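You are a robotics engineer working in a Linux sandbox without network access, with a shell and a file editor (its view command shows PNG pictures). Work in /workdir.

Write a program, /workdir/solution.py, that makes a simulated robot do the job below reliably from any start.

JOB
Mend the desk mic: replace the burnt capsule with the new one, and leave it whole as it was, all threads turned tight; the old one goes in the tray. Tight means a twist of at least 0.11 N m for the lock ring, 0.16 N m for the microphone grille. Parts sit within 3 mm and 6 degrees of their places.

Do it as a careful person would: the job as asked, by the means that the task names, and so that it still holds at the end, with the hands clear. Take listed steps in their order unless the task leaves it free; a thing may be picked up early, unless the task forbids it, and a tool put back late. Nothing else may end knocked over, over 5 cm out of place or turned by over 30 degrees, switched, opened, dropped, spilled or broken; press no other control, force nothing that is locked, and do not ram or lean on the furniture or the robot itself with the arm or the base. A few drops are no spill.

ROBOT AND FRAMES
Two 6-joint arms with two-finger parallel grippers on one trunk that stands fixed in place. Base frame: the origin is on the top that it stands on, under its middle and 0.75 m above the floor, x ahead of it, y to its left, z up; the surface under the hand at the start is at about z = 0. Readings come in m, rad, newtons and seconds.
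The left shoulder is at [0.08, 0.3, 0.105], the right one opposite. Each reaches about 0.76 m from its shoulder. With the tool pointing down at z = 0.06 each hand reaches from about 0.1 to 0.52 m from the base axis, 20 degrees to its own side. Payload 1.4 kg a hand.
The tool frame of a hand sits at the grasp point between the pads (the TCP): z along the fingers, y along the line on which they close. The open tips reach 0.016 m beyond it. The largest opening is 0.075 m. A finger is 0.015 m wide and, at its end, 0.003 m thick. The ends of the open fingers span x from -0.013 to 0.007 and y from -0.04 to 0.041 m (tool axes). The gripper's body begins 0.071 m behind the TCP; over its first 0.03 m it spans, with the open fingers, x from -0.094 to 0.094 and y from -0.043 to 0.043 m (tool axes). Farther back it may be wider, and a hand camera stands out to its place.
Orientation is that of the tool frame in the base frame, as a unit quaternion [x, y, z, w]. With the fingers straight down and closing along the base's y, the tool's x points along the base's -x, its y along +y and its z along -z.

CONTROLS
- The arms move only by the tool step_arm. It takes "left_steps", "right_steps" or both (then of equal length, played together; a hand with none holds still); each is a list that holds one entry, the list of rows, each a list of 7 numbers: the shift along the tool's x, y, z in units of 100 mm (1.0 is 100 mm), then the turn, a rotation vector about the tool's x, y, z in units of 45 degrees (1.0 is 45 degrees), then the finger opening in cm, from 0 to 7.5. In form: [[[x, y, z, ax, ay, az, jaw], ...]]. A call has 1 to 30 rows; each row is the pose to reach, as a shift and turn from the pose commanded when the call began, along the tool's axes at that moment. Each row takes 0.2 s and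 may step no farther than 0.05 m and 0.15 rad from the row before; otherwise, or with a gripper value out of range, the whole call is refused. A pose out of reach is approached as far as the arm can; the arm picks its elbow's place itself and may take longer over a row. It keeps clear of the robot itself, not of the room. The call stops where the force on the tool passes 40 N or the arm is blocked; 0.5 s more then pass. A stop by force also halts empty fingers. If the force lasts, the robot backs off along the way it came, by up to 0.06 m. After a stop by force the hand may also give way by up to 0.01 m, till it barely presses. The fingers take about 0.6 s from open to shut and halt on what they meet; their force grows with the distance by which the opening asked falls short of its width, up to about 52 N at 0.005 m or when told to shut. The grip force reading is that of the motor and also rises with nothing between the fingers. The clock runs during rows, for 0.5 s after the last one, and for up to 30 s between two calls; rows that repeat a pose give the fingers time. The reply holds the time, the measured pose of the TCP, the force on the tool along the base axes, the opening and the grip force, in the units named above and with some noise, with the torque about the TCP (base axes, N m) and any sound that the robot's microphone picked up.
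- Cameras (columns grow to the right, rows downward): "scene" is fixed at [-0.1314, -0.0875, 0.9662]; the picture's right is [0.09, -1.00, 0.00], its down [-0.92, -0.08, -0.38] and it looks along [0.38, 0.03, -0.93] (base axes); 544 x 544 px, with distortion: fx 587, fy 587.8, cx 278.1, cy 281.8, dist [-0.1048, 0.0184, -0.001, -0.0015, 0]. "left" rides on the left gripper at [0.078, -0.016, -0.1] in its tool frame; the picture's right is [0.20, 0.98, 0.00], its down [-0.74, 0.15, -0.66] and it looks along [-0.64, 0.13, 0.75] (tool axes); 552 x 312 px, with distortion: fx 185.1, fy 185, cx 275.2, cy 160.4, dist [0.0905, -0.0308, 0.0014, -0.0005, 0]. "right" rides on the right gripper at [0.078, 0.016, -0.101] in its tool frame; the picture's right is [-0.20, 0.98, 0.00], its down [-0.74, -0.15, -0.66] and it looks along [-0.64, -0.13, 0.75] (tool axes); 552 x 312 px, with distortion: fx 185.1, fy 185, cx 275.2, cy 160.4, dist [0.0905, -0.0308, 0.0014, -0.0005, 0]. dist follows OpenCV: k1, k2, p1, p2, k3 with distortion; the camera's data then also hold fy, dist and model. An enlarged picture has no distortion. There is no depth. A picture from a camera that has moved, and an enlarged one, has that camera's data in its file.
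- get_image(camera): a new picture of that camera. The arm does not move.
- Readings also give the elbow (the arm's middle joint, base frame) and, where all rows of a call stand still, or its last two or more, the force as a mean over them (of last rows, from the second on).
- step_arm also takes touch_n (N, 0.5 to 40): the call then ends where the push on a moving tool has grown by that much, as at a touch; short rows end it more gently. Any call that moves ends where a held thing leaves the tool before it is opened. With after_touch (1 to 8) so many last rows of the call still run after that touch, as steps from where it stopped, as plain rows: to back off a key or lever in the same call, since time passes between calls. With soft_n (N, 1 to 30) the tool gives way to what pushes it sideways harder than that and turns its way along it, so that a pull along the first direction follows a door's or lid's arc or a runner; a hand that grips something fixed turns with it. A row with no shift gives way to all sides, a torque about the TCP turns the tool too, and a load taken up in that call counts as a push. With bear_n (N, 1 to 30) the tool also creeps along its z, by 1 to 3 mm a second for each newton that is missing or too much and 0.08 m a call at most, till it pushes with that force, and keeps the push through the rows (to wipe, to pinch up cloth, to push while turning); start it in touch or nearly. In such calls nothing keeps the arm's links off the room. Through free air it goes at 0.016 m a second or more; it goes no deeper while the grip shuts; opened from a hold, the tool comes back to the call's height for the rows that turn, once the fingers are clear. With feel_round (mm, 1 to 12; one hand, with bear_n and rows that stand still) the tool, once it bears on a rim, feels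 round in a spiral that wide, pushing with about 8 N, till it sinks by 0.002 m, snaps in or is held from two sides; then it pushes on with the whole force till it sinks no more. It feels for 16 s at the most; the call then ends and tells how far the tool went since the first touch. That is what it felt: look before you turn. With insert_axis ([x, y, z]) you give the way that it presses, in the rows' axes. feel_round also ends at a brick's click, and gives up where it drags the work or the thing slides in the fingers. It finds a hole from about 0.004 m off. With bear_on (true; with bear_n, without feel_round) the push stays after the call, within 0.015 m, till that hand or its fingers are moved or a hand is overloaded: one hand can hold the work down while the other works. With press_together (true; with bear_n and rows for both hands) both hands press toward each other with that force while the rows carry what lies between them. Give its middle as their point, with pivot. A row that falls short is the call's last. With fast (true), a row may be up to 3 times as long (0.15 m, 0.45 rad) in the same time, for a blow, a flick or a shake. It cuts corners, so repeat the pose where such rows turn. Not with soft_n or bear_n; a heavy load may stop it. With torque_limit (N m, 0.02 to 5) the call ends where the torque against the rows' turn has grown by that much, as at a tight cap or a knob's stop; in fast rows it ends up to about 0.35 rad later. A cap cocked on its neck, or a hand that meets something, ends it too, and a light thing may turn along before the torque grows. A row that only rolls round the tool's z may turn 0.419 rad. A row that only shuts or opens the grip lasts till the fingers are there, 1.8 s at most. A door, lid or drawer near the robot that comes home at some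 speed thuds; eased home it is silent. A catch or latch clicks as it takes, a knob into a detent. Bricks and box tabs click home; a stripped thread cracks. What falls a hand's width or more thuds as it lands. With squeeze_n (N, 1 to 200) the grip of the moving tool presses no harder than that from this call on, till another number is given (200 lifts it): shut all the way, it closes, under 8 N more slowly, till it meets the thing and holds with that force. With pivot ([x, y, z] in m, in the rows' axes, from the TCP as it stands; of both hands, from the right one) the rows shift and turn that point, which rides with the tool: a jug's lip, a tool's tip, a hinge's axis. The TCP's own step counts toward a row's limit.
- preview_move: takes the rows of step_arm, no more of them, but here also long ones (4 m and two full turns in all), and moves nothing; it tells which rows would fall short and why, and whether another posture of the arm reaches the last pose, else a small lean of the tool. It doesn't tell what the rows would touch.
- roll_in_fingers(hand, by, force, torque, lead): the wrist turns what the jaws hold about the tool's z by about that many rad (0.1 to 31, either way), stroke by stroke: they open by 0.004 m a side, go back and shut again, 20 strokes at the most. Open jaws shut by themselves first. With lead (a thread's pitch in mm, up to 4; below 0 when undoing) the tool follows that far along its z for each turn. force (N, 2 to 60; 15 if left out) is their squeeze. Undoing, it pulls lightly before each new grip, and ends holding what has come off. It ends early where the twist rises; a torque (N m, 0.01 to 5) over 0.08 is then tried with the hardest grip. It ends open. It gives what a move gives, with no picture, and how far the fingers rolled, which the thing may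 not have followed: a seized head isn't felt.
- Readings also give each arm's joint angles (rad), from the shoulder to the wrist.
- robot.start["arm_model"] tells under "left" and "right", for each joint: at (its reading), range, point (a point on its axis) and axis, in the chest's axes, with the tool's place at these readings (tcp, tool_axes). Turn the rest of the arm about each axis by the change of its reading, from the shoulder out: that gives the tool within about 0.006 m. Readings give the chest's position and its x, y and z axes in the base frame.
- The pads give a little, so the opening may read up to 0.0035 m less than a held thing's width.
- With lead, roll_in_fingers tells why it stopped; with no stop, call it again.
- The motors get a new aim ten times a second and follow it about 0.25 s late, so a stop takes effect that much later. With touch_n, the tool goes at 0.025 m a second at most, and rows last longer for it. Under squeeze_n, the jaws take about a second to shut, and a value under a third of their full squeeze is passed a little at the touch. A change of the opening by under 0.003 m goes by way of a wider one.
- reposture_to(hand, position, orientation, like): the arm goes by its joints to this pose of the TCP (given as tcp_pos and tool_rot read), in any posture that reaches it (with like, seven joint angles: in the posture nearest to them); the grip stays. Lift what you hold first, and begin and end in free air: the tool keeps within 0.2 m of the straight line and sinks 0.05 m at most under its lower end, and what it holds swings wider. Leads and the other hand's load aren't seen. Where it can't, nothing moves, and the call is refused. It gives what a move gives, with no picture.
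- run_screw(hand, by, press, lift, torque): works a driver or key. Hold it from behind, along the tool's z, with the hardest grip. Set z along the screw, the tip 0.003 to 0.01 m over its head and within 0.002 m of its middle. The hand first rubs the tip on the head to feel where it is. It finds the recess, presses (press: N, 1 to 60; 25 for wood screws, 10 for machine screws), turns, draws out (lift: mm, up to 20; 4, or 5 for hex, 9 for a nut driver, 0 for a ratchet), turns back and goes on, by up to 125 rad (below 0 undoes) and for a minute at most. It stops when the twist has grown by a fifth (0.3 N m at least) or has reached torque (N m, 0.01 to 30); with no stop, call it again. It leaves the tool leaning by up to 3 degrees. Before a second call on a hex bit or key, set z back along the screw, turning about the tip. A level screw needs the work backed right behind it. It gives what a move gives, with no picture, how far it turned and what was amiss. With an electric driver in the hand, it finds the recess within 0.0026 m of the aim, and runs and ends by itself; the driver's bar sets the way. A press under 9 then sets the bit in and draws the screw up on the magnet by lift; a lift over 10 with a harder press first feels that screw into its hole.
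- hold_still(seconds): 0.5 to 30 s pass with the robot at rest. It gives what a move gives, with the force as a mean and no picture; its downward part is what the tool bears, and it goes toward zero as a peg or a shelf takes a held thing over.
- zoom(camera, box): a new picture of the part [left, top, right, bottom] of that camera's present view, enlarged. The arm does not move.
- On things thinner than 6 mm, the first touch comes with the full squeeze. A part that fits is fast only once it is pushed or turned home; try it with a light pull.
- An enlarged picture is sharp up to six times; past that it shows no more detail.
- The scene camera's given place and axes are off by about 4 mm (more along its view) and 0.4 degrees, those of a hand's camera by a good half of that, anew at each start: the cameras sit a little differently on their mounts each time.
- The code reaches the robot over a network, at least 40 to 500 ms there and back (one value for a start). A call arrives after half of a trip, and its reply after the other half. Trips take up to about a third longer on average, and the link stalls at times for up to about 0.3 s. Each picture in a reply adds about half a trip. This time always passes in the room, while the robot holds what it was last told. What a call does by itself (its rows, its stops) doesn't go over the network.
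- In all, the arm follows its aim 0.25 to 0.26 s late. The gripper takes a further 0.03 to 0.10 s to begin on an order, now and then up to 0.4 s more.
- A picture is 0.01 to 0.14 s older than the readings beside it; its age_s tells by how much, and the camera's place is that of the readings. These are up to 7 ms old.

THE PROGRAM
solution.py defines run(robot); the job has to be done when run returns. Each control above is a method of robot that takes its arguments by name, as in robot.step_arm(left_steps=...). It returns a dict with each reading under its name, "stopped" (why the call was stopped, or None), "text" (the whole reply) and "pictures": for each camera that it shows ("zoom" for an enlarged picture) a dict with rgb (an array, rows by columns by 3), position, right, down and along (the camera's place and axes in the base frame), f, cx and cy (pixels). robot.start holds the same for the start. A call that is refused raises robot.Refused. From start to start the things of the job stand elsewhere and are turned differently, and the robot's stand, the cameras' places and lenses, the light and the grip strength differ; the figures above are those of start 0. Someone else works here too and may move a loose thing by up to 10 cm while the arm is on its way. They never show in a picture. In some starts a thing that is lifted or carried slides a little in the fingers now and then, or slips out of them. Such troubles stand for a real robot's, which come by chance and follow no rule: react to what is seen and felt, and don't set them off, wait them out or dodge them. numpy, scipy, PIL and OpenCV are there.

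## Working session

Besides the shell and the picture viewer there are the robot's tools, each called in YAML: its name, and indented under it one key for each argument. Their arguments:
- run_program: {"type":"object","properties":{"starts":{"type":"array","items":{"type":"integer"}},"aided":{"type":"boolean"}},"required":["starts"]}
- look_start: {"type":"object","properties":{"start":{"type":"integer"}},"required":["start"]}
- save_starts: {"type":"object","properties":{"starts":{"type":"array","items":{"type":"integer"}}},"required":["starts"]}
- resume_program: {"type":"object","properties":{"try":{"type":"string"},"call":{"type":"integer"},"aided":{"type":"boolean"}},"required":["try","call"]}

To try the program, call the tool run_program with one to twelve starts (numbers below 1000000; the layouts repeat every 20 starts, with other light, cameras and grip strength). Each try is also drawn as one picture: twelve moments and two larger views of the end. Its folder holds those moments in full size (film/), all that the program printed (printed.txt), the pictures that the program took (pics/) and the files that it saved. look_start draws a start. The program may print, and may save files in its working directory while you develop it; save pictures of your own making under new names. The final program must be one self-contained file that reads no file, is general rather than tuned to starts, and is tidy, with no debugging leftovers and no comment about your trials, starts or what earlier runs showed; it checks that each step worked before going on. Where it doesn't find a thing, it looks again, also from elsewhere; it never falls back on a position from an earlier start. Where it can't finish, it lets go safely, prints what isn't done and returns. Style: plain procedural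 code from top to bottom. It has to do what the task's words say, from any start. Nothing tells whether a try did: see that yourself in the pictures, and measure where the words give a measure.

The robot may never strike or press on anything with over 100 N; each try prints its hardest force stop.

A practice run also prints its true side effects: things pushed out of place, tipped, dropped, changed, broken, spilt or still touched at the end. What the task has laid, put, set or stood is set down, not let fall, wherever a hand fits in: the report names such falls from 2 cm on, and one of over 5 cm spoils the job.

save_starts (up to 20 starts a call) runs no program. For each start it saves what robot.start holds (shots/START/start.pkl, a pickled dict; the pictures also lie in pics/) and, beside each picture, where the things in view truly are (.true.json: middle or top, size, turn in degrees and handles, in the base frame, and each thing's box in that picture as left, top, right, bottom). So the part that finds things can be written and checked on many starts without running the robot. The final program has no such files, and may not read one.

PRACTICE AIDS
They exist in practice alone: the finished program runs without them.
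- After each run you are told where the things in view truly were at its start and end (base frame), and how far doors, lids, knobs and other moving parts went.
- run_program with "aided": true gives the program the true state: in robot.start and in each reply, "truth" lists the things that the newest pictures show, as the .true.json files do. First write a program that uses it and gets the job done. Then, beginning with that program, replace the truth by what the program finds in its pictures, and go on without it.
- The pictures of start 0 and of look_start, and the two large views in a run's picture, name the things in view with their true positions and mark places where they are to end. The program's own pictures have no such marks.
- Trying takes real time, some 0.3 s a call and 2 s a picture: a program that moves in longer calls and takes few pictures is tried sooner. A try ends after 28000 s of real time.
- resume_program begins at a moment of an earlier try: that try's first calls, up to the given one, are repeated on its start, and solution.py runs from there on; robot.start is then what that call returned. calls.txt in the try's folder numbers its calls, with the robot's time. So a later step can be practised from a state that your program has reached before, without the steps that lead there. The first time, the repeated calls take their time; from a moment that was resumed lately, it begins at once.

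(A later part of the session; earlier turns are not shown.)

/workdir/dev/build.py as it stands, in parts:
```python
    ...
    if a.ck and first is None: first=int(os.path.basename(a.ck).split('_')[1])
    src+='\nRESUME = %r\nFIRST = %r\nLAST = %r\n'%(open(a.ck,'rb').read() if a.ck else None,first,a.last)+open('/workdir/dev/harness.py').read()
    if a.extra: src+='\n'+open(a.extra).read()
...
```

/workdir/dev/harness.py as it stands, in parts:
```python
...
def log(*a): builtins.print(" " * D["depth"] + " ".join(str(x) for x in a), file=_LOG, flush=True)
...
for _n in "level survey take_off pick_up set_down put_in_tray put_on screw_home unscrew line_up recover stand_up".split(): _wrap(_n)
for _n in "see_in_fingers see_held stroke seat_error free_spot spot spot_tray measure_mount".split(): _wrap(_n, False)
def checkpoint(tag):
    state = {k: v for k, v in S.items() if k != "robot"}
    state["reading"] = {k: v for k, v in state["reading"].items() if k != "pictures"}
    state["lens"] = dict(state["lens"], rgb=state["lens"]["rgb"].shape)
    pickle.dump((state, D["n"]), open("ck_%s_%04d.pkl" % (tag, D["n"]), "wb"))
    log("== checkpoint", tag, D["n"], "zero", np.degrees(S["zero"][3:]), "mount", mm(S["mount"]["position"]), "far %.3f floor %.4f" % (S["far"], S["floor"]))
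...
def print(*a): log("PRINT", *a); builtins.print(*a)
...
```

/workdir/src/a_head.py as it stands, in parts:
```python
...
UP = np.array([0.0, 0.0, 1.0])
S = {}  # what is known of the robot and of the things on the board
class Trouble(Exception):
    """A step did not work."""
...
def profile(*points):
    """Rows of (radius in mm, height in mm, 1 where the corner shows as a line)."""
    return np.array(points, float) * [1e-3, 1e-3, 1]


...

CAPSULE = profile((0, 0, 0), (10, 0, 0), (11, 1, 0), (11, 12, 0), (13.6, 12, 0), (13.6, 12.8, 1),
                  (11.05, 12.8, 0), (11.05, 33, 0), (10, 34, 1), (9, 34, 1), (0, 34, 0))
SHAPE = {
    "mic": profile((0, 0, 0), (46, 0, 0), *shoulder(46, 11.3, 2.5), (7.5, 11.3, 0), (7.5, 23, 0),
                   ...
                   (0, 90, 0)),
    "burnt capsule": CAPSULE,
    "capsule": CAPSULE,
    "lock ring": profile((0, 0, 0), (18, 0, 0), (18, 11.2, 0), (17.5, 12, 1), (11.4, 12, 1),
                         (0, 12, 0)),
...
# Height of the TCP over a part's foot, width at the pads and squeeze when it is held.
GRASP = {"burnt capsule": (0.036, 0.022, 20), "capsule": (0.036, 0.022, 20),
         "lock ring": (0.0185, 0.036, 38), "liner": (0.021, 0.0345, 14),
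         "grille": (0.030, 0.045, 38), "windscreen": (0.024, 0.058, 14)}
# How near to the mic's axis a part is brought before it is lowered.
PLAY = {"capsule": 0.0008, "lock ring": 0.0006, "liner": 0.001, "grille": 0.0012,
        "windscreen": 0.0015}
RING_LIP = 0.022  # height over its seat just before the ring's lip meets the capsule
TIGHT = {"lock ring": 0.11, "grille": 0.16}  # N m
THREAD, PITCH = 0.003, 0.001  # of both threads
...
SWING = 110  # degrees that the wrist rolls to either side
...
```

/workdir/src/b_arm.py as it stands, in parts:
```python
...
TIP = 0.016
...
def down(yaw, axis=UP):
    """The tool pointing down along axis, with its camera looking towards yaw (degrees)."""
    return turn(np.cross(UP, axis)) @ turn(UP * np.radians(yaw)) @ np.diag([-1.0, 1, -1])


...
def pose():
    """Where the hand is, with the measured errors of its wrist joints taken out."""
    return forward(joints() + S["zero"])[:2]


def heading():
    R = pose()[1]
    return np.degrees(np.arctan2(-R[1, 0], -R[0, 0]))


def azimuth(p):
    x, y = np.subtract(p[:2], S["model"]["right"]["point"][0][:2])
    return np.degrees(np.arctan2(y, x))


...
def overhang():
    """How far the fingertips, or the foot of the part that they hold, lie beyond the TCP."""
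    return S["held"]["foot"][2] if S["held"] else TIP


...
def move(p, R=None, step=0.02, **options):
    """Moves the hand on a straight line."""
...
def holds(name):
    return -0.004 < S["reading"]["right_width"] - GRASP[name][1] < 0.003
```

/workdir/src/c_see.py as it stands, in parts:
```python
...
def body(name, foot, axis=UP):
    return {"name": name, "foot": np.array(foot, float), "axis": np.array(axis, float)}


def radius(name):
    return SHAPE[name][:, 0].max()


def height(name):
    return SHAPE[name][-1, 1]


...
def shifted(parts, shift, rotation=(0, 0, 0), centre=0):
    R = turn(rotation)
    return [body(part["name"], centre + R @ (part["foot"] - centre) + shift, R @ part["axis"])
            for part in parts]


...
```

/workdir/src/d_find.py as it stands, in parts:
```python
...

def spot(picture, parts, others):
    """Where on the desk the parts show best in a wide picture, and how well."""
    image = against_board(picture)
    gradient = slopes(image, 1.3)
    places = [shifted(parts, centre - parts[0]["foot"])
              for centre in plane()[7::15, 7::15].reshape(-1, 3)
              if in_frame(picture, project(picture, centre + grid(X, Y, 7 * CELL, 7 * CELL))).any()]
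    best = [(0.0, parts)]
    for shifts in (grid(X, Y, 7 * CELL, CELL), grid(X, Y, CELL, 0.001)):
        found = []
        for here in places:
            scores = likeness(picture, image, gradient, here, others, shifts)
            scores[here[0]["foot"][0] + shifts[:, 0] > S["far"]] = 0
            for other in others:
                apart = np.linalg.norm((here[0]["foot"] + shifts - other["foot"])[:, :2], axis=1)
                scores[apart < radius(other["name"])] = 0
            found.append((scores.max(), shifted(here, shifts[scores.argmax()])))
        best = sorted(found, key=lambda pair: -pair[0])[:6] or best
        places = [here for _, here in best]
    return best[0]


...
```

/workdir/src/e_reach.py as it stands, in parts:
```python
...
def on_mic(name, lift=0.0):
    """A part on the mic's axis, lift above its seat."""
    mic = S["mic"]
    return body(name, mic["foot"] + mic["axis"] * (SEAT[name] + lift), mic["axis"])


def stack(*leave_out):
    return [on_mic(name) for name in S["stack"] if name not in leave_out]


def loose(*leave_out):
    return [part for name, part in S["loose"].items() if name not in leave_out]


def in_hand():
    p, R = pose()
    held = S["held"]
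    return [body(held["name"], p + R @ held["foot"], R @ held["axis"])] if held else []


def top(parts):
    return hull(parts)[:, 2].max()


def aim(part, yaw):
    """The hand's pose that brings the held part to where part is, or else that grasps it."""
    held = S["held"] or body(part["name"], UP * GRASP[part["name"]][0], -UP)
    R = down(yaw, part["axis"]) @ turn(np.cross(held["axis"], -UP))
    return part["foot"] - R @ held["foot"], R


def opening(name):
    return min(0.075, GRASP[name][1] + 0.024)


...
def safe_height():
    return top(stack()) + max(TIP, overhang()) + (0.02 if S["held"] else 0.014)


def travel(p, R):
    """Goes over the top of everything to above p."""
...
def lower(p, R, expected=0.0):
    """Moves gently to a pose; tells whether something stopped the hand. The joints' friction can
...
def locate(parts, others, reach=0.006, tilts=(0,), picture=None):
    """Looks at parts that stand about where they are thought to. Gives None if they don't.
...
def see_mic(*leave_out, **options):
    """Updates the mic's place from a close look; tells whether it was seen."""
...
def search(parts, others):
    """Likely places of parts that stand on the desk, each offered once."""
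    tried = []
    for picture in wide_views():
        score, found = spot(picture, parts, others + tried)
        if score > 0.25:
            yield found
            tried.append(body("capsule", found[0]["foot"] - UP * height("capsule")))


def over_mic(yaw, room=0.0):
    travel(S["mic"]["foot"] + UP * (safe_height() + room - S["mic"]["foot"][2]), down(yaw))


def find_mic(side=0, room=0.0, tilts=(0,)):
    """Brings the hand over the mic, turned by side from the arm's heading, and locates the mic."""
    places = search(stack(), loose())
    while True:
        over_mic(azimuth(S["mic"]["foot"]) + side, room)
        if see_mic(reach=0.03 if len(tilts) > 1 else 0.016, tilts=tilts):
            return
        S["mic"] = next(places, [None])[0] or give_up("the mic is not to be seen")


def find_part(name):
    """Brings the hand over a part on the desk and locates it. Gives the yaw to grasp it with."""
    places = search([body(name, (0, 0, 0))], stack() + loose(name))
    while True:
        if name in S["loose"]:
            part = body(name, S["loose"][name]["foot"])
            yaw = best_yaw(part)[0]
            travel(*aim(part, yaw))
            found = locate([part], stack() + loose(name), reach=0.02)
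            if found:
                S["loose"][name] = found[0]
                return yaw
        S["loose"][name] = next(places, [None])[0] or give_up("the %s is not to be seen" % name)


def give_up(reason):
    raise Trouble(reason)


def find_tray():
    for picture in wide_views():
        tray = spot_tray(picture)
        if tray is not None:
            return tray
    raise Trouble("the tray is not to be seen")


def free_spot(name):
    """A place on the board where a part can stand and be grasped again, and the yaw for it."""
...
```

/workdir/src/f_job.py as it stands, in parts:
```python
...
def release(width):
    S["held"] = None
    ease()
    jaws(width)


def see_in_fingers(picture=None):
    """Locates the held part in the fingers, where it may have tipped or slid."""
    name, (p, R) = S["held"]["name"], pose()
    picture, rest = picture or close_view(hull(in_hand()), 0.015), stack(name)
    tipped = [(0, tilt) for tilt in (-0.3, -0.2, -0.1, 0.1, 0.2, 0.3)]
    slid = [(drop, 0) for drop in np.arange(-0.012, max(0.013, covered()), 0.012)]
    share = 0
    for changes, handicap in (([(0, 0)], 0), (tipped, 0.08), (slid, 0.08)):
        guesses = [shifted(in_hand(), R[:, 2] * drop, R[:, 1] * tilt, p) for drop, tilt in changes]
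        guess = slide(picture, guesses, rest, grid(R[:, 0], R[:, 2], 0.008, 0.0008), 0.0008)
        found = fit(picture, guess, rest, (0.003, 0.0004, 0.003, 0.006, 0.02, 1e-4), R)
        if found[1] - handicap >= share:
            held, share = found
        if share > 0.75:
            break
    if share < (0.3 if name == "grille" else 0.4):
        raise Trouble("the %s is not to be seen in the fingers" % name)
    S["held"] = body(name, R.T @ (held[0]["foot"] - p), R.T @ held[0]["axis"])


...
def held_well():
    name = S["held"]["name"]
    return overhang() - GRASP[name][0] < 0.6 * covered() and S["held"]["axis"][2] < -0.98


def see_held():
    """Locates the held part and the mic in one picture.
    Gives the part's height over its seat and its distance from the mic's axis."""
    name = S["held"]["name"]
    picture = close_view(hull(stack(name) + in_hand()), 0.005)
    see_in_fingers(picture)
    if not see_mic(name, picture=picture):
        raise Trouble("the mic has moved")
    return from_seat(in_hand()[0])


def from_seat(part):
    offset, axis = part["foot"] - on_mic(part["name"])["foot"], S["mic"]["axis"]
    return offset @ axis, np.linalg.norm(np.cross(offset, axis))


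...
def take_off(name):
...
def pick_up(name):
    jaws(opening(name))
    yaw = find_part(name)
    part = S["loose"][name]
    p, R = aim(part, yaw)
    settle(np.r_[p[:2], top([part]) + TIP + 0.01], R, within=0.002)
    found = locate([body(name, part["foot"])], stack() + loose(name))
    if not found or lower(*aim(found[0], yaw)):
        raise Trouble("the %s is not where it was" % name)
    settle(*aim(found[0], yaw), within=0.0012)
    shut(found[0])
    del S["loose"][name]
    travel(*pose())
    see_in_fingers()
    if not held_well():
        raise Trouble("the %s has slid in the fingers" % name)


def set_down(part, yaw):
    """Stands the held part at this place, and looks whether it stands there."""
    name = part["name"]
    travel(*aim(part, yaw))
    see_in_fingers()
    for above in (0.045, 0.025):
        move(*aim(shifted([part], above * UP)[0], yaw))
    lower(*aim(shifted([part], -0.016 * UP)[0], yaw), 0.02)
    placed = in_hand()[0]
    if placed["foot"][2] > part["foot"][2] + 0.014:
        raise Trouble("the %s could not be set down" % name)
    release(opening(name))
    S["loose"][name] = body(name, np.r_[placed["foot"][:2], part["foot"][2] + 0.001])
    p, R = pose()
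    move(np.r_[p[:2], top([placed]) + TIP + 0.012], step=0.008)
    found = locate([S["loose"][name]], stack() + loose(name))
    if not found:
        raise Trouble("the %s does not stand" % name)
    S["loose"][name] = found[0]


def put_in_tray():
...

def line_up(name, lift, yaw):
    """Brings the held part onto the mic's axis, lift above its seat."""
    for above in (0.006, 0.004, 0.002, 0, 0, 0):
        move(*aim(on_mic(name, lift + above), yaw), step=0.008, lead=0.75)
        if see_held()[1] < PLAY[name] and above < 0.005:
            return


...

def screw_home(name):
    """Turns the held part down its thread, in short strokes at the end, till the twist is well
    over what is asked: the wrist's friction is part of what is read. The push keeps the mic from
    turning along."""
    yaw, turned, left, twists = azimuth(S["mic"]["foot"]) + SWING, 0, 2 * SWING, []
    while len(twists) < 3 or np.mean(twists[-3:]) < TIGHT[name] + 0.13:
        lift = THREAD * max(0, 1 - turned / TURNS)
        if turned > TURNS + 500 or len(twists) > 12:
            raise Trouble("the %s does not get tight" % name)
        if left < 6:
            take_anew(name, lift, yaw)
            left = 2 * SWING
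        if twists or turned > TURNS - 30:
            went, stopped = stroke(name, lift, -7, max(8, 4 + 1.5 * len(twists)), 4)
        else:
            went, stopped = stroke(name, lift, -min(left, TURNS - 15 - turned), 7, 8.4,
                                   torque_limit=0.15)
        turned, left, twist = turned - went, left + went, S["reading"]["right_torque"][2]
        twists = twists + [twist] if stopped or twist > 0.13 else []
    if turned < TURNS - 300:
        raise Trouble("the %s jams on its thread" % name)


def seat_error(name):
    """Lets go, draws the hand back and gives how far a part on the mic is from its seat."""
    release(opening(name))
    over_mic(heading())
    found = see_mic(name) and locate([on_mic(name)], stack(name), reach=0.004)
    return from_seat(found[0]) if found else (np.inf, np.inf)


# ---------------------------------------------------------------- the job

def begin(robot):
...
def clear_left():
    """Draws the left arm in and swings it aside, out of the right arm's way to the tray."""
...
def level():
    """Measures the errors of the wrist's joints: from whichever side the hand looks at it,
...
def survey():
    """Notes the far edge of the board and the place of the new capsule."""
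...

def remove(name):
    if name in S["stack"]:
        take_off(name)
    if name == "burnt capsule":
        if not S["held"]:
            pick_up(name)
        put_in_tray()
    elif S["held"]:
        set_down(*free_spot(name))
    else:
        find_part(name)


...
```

```bash
cd /workdir && rm -rf src_021 && cp -r src src_021 && python3 - <<'EOF'
import re
def sub(path, old, new):
    s=open(path).read(); assert s.count(old)==1,(path,old,s.count(old)); open(path,'w').write(s.replace(old,new))
A='src/a_head.py'
sub(A,'''CAPSULE = profile((0, 0, 0), (10, 0, 0), (11, 1, 0), (11, 12, 0), (13.6, 12, 0), (13.6, 12.8, 1),
                  (11.05, 12.8, 0), (11.05, 33, 0), (10, 34, 1), (9, 34, 1), (0, 34, 0))
''','''COLLAR_UP = (11, 12, 0), (13.6, 12, 0), (13.6, 12.8, 1), (11.05, 12.8, 0), (11.05, 33, 0), (10, 34, 1)
''')
sub(A,'''    "burnt capsule": CAPSULE,
    "capsule": CAPSULE,
''','''    "burnt capsule": profile((0, 0, 0), (10, 0, 0), (11, 1, 0), *COLLAR_UP, (9, 34, 1), (0, 34, 0)),
    "capsule": profile((0, 0, 0), (11, 0, 0), (11, 1.3, 1), (11, 3.4, 1), (11, 5, 1), *COLLAR_UP,
                       (0, 34, 0)),
''')
sub(A,'''GRASP = {"burnt capsule": (0.036, 0.022, 20), "capsule": (0.036, 0.022, 20),
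         "lock ring": (0.0185, 0.036, 38), "liner": (0.021, 0.0345, 14),
         "grille": (0.030, 0.045, 38), "windscreen": (0.024, 0.058, 14)}
# How near to the mic's axis a part is brought before it is lowered.
PLAY = {"capsule": 0.0008, "lock ring": 0.0006, "liner": 0.001, "grille": 0.0012,
        "windscreen": 0.0015}
RING_LIP = 0.022  # height over its seat just before the ring's lip meets the capsule
''','''GRASP = {"burnt capsule": (0.036, 0.022, 30), "capsule": (0.036, 0.022, 30),
         "lock ring": (0.0185, 0.036, 38), "liner": (0.021, 0.0345, 25),
         "grille": (0.030, 0.045, 38), "windscreen": (0.024, 0.058, 35)}
# Height over its seat at which a part is about to enter, and how near the axis it has to be then.
ENTRY = {"capsule": (0.015, 0.0008), "lock ring": (0.021, 0.0006), "liner": (0.020, 0.001),
         "grille": (0.049, 0.0012), "windscreen": (0.046, 0.0015)}
''')
E='src/e_reach.py'
sub(E,'''    return top(stack()) + max(TIP, overhang())''','''    return top(stack() + loose()) + max(TIP, overhang())''')
sub(E,'''        score, found = spot(picture, parts, others + tried)
        if score > 0.25:
            yield found
            tried.append(body("capsule", found[0]["foot"] - UP * height("capsule")))
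''','''        score, found = spot(picture, parts, others, tried)
        if score > 0.25:
            yield found[0]
            tried.append(found[0]["foot"])
    raise Trouble("the %s is not to be seen" % parts[0]["name"])
''')
sub(E,'''next(places, [None])[0] or give_up("the mic is not to be seen")''','next(places)')
sub(E,'''next(places, [None])[0] or give_up("the %s is not to be seen" % name)''','next(places)')
sub(E,'''def give_up(reason):
    raise Trouble(reason)


''','')
D='src/d_find.py'
sub(D,'''def spot(picture, parts, others):
    """Where on the desk the parts show best in a wide picture, and how well."""
''','''def spot(picture, parts, others, tried=()):
    """How well the parts show in a wide picture at best, and where on the desk that is."""
    taken = ([(other["foot"], radius(other["name"])) for other in others]
             + [(place, 0.014) for place in tried])
''')
sub(D,'''            for other in others:
                apart = np.linalg.norm((here[0]["foot"] + shifts - other["foot"])[:, :2], axis=1)
                scores[apart < radius(other["name"])] = 0
''','''            for place, size in taken:
                scores[np.linalg.norm((here[0]["foot"] + shifts - place)[:, :2], axis=1) < size] = 0
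''')
F='src/f_job.py'
sub(F,'(0.003, 0.0004, 0.003, 0.006, 0.02, 1e-4), R)','(0.007, 0.002, 0.007, 0.006, 0.02, 1e-4), R)')
sub(F,'S["held"]["axis"][2] < -0.98','S["held"]["axis"][2] < -0.99')
sub(F,'''    Gives the part's height over its seat and its distance from the mic's axis."""''','''    Gives the part's height over its seat and its shift from the mic's axis."""''')
sub(F,'''    return offset @ axis, np.linalg.norm(np.cross(offset, axis))''','''    return offset @ axis, offset - axis * (offset @ axis)''')
sub(F,'''    see_in_fingers()
    if not held_well():
        raise Trouble("the %s has slid in the fingers" % name)
''','''    see_in_fingers()
''')
sub(F,'''    lower(*aim(shifted([part], -0.016 * UP)[0], yaw), 0.02)
    placed = in_hand()[0]
    if placed["foot"][2] > part["foot"][2] + 0.014:''','''    move(*aim(shifted([part], -0.005 * UP)[0], yaw), step=0.004, touch_n=12)
    placed = in_hand()[0]
    if placed["foot"][2] > part["foot"][2] + 0.012:''')
sub(F,'''    found = locate([S["loose"][name]], stack() + loose(name))
    if not found:
        raise Trouble("the %s does not stand" % name)''','''    found = locate([S["loose"][name]], stack() + loose(name), reach=0.015)
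    if not found:
        raise Trouble("the %s does not stand" % name)''')
s=open(F).read()
i,j=s.index('def line_up'),s.index('def screw_home')
s=s[:i]+'''def line_up(name, yaw, nudge):
    """Brings the held part down the mic's axis, shifted by nudge, till it is about to enter."""
    entry, play_left = ENTRY[name]
    first = top(stack()) + 0.008 - on_mic(name)["foot"][2]
    for lift in [*np.arange(first, entry + 0.0015, -0.004)] + [entry] * 4:
        move(*aim(shifted([on_mic(name, lift)], nudge)[0], yaw), step=0.008, lead=0.75)
        if np.linalg.norm(see_held()[1] - nudge) < play_left and lift == entry:
            return


def put_on(name):
    """Lowers the held part onto the mic, as far as it goes without turning. Where it catches,
    the next tries begin a little to either side along the camera's view, which is least sure."""
    side = SWING if name in TIGHT else 0
    find_mic(side)
    yaw, rest = azimuth(S["mic"]["foot"]) + side, THREAD * (name in TIGHT)
    see_held()
    for nudge in (0, 0.0015, -0.0015):
        if not held_well():
            raise Trouble("the %s has slid in the fingers" % name)
        line_up(name, yaw, nudge * down(yaw)[:, 0])
        lower(*aim(on_mic(name, rest - 0.008), yaw), 0.009)
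        if see_held()[0] < rest + 0.0025:
            S["stack"].append(name)
            return
    raise Trouble("the %s does not go on" % name)


'''+s[j:]
s=s.replace('max(8, 4 + 1.5 * len(twists)), 4)','8 + len(twists), 4)')
i,j=s.index('def seat_error'),s.index('# ---------------------------------------------------------------- the job')
s=s[:i]+'''def is_home(name):
    """Lets go, draws the hand back and looks whether a part on the mic sits in its place."""
    release(opening(name))
    over_mic(heading())
    found = see_mic(name) and locate([on_mic(name)], stack(name), reach=0.004)
    if not found:
        return False
    high, aside = from_seat(found[0])
    return abs(high) < 0.0025 and np.linalg.norm(aside) < 0.003


'''+s[j:]
i=s.index('def remove(name)')
s=s[:i]+'''def size_up(_):
    clear_left()
    level()
    survey()


def remove(name):
    if name in S["stack"]:
        take_off(name)
    if S["held"]:
        set_down(*free_spot(name))
    else:
        find_part(name)


def discard(name):
    if name in S["stack"]:
        take_off(name)
    if S["held"]:
        put_in_tray()
    else:
        find_part(name)
    if np.linalg.norm((S["loose"][name]["foot"] - find_tray())[:2]) > 0.042:
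        pick_up(name)
        raise Trouble("the %s is not in the tray" % name)


def refit(name):
    if name in S["stack"]:
        take_off(name)
    for _ in range(3):
        if not S["held"]:
            pick_up(name)
        if held_well():
            break
        set_down(*free_spot(name))
    else:
        raise Trouble("the %s keeps sliding in the fingers" % name)
    put_on(name)
    if name in TIGHT:
        screw_home(name)
    if not is_home(name):
        raise Trouble("the %s is not home" % name)


def recover(name):
    """Gets the hand clear after a step has failed and looks whether the part is on the mic."""
    if S["held"] and holds(name) and name not in S["stack"]:
        move(pose()[0] + 0.02 * UP)
        travel(*pose())
        return see_in_fingers()
    release(opening(name))
    S["stack"] = [other for other in S["stack"] if other != name] + [name]
    over_mic(azimuth(S["mic"]["foot"]), 0.01)
    if not (see_mic(name, reach=0.016) and locate([on_mic(name)], stack(name))):
        S["stack"].remove(name)


def attempt(step, name):
    for tries_left in (3, 2, 1, 0):
        try:
            if tries_left < 3 and name in GRASP:
                recover(name)
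            return step(name)
        except Trouble as trouble:
            if not tries_left:
                raise
            print("Trying again, since", trouble)


def let_go():
    """Stands a part that is still held on the board, or else on what is under it."""
    if S["held"] and S["held"]["name"] not in S["stack"]:
        try:
            set_down(*free_spot(S["held"]["name"]))
        except Trouble:
            p, R = pose()
            if S["held"] and holds(S["held"]["name"]):
                lower(np.r_[p[:2], S["floor"] + overhang()], R)
    release(0.075)


STEPS = ([(size_up, "mic")]
         + [(remove, name) for name in ("windscreen", "grille", "liner", "lock ring")]
         + [(discard, "burnt capsule")]
         + [(refit, name) for name in ("capsule", "lock ring", "liner", "grille", "windscreen")])


def run(robot):
    begin(robot)
    to_do = list(STEPS)
    try:
        while to_do:
            attempt(*to_do[0])
            del to_do[0]
        print("The mic is mended.")
    except Trouble as trouble:
        print("Giving up, since", trouble)
        print("Not done:", ", ".join("%s the %s" % (step.__name__.replace("_", " "), name)
                                     for step, name in to_do))
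    try:
        let_go()
        travel(np.array([0.28, -0.32, 0.18]), down(0))
    except Trouble as trouble:
        print("The hand is not drawn back, since", trouble)
'''
open(F,'w').write(s)
H='dev/harness.py'
s=open(H).read()
s=s.replace('see_held stroke seat_error free_spot','see_held stroke from_seat is_home free_spot')
s=s.replace('''"see_in_fingers see_held stroke from_seat is_home''','''"see_in_fingers see_held stroke is_home''')
s=s.replace('''def checkpoint(tag):''','''_is_home, _from_seat = is_home, from_seat
def from_seat(part):
    r = _from_seat(part)
    if not S["held"]: log("<< seat_error (%.1f, %.1f)" % (r[0] * 1000, np.linalg.norm(r[1]) * 1000))
    return r
def checkpoint(tag):''')
open(H,'w').write(s)
EOF
grep -n "PLAY\|RING_LIP\|CAPSULE\b\|seat_error\|give_up" src/*.py; cat dev/po.py; cat dev/wtest.py | head -40; python3 dev/build.py
```

```text
# each descent in put_on: part, miss before, drift (radial, tangential), height after
import re,sys,glob,numpy as np
for d in sorted(glob.glob('/workdir/runs/%s_start*'%sys.argv[1]),key=lambda s:int(s.split('start')[1])):
    out=[]; on=None; p=None; seen=None; desc=None
    for l in open(d+'/log.txt'):
        if m:=re.search(r'>> put_on \((\w+)',l): on=m[1][:4]; desc=None; out.append('|'+on)
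        if re.search(r'>> screw_home|seat_error|>> recover',l): on=None
        if m:=re.search(r'#(\d+) \S+ rows \d+ (\{.*\})? *\[\s*(\S+)\s+(\S+)\s+(\S+?)\s*\] yaw',l):
            q=np.array([float(m[i]) for i in (3,4,5)])
            if on and m[2] and 'touch' in m[2] and desc is None:
                e=np.array([p[0]-80,p[1]+300]); e/=np.linalg.norm(e); v=(q-p)[:2]
                desc='%.1f>%+.1f,%+.1f'%(seen*1e3,v@e,v@[-e[1],e[0]])
            p=q
        if m:=re.search(r'<< see_held \((\S+), (\S+)\)',l):
            seen=float(m[2])
            if on and desc:
                h=float(m[1])*1e3
                if (h>6 and not (on=='lock' and 22<h<32 and 'mid' not in out[-1])) or len(sys.argv)>2: out.append('%s h%.0f'%(desc,h))
                elif on=='lock' and h>6: out.append('mid')
                desc=None
    print(d.split('/')[-1][4:],' '.join(out).replace(' mid',''))
src=open('/workdir/dev/ov.py').read().split("if __name__")[0]; exec(src)
if len(sys.argv)>2: exec(open(sys.argv[2]).read())
W=pickle.load(open('/workdir/dev/wset.pkl','rb')); np.set_printoptions(precision=2,suppress=True,linewidth=170)
rng=np.random.default_rng(0)
for name in sys.argv[1].split(','):
    name=name.replace('_',' '); hit=[]; bad=[]; false=[]; t0=time.time()
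    L=[]
    for w in W:
        if name not in w['parts']: continue
        part=w['parts'][name]; pic=w['pic']; others=w['stack']+[p for k,p in w['parts'].items() if k!=name]
        P,_=outline(part,pic['position'],.004); vis=(~hidden(pic,P,others)&in_frame(pic,project(pic,P))).mean()
        if vis>.8 and np.linalg.norm(part['foot']-pic['position'])<(1.5 if w['scene'] else .42): L.append((w,part,others))
    for k in rng.permutation(len(L))[:36]:
        w,part,others=L[k]; S.update(floor=w['floor'],far=w['far'],mic=w['mic'])
        sc,f=spot(w['pic'],[body(name,(0,0,0))],others); err=np.linalg.norm(f[0]['foot']-part['foot'])
        (hit if err<.022 else bad).append(sc if err<.022 else (w['tag'],round(float(sc),2),(f[0]['foot'][:2]*1e3).round().tolist()))
        if len(false)<12: false.append(spot(w['pic'],[body(name,(0,0,0))],others+[part])[0])
    print(name,len(L),'%.0fs'%(time.time()-t0),'hit',np.sort(hit)[:10],'med %.2f'%np.median(hit),'\n  false',np.sort(false)[::-1][:6],'\n  bad',len(bad),bad[:8])
1375 lines
```

```bash
cd /workdir && python3 - <<'EOF'
s=open('dev/po.py').read()
s=s.replace('''r'<< see_held \\((\\S+), (\\S+)\\)',l''','''r'<< see_held \\((\\S+), \\[([^\\]]*)\\]\\)',l''').replace("seen=float(m[2])","seen=np.linalg.norm([float(x) for x in m[2].split()])/1e3")
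s=s.replace("if (h>6 and not (on=='lock' and 22<h<32 and 'mid' not in out[-1])) or","if h>6 or")
open('dev/po.py','w').write(s)
EOF
grep -n "see_held" dev/po.py
```

```text
14:        if m:=re.search(r'<< see_held \((\S+), \[([^\]]*)\]\)',l):
```

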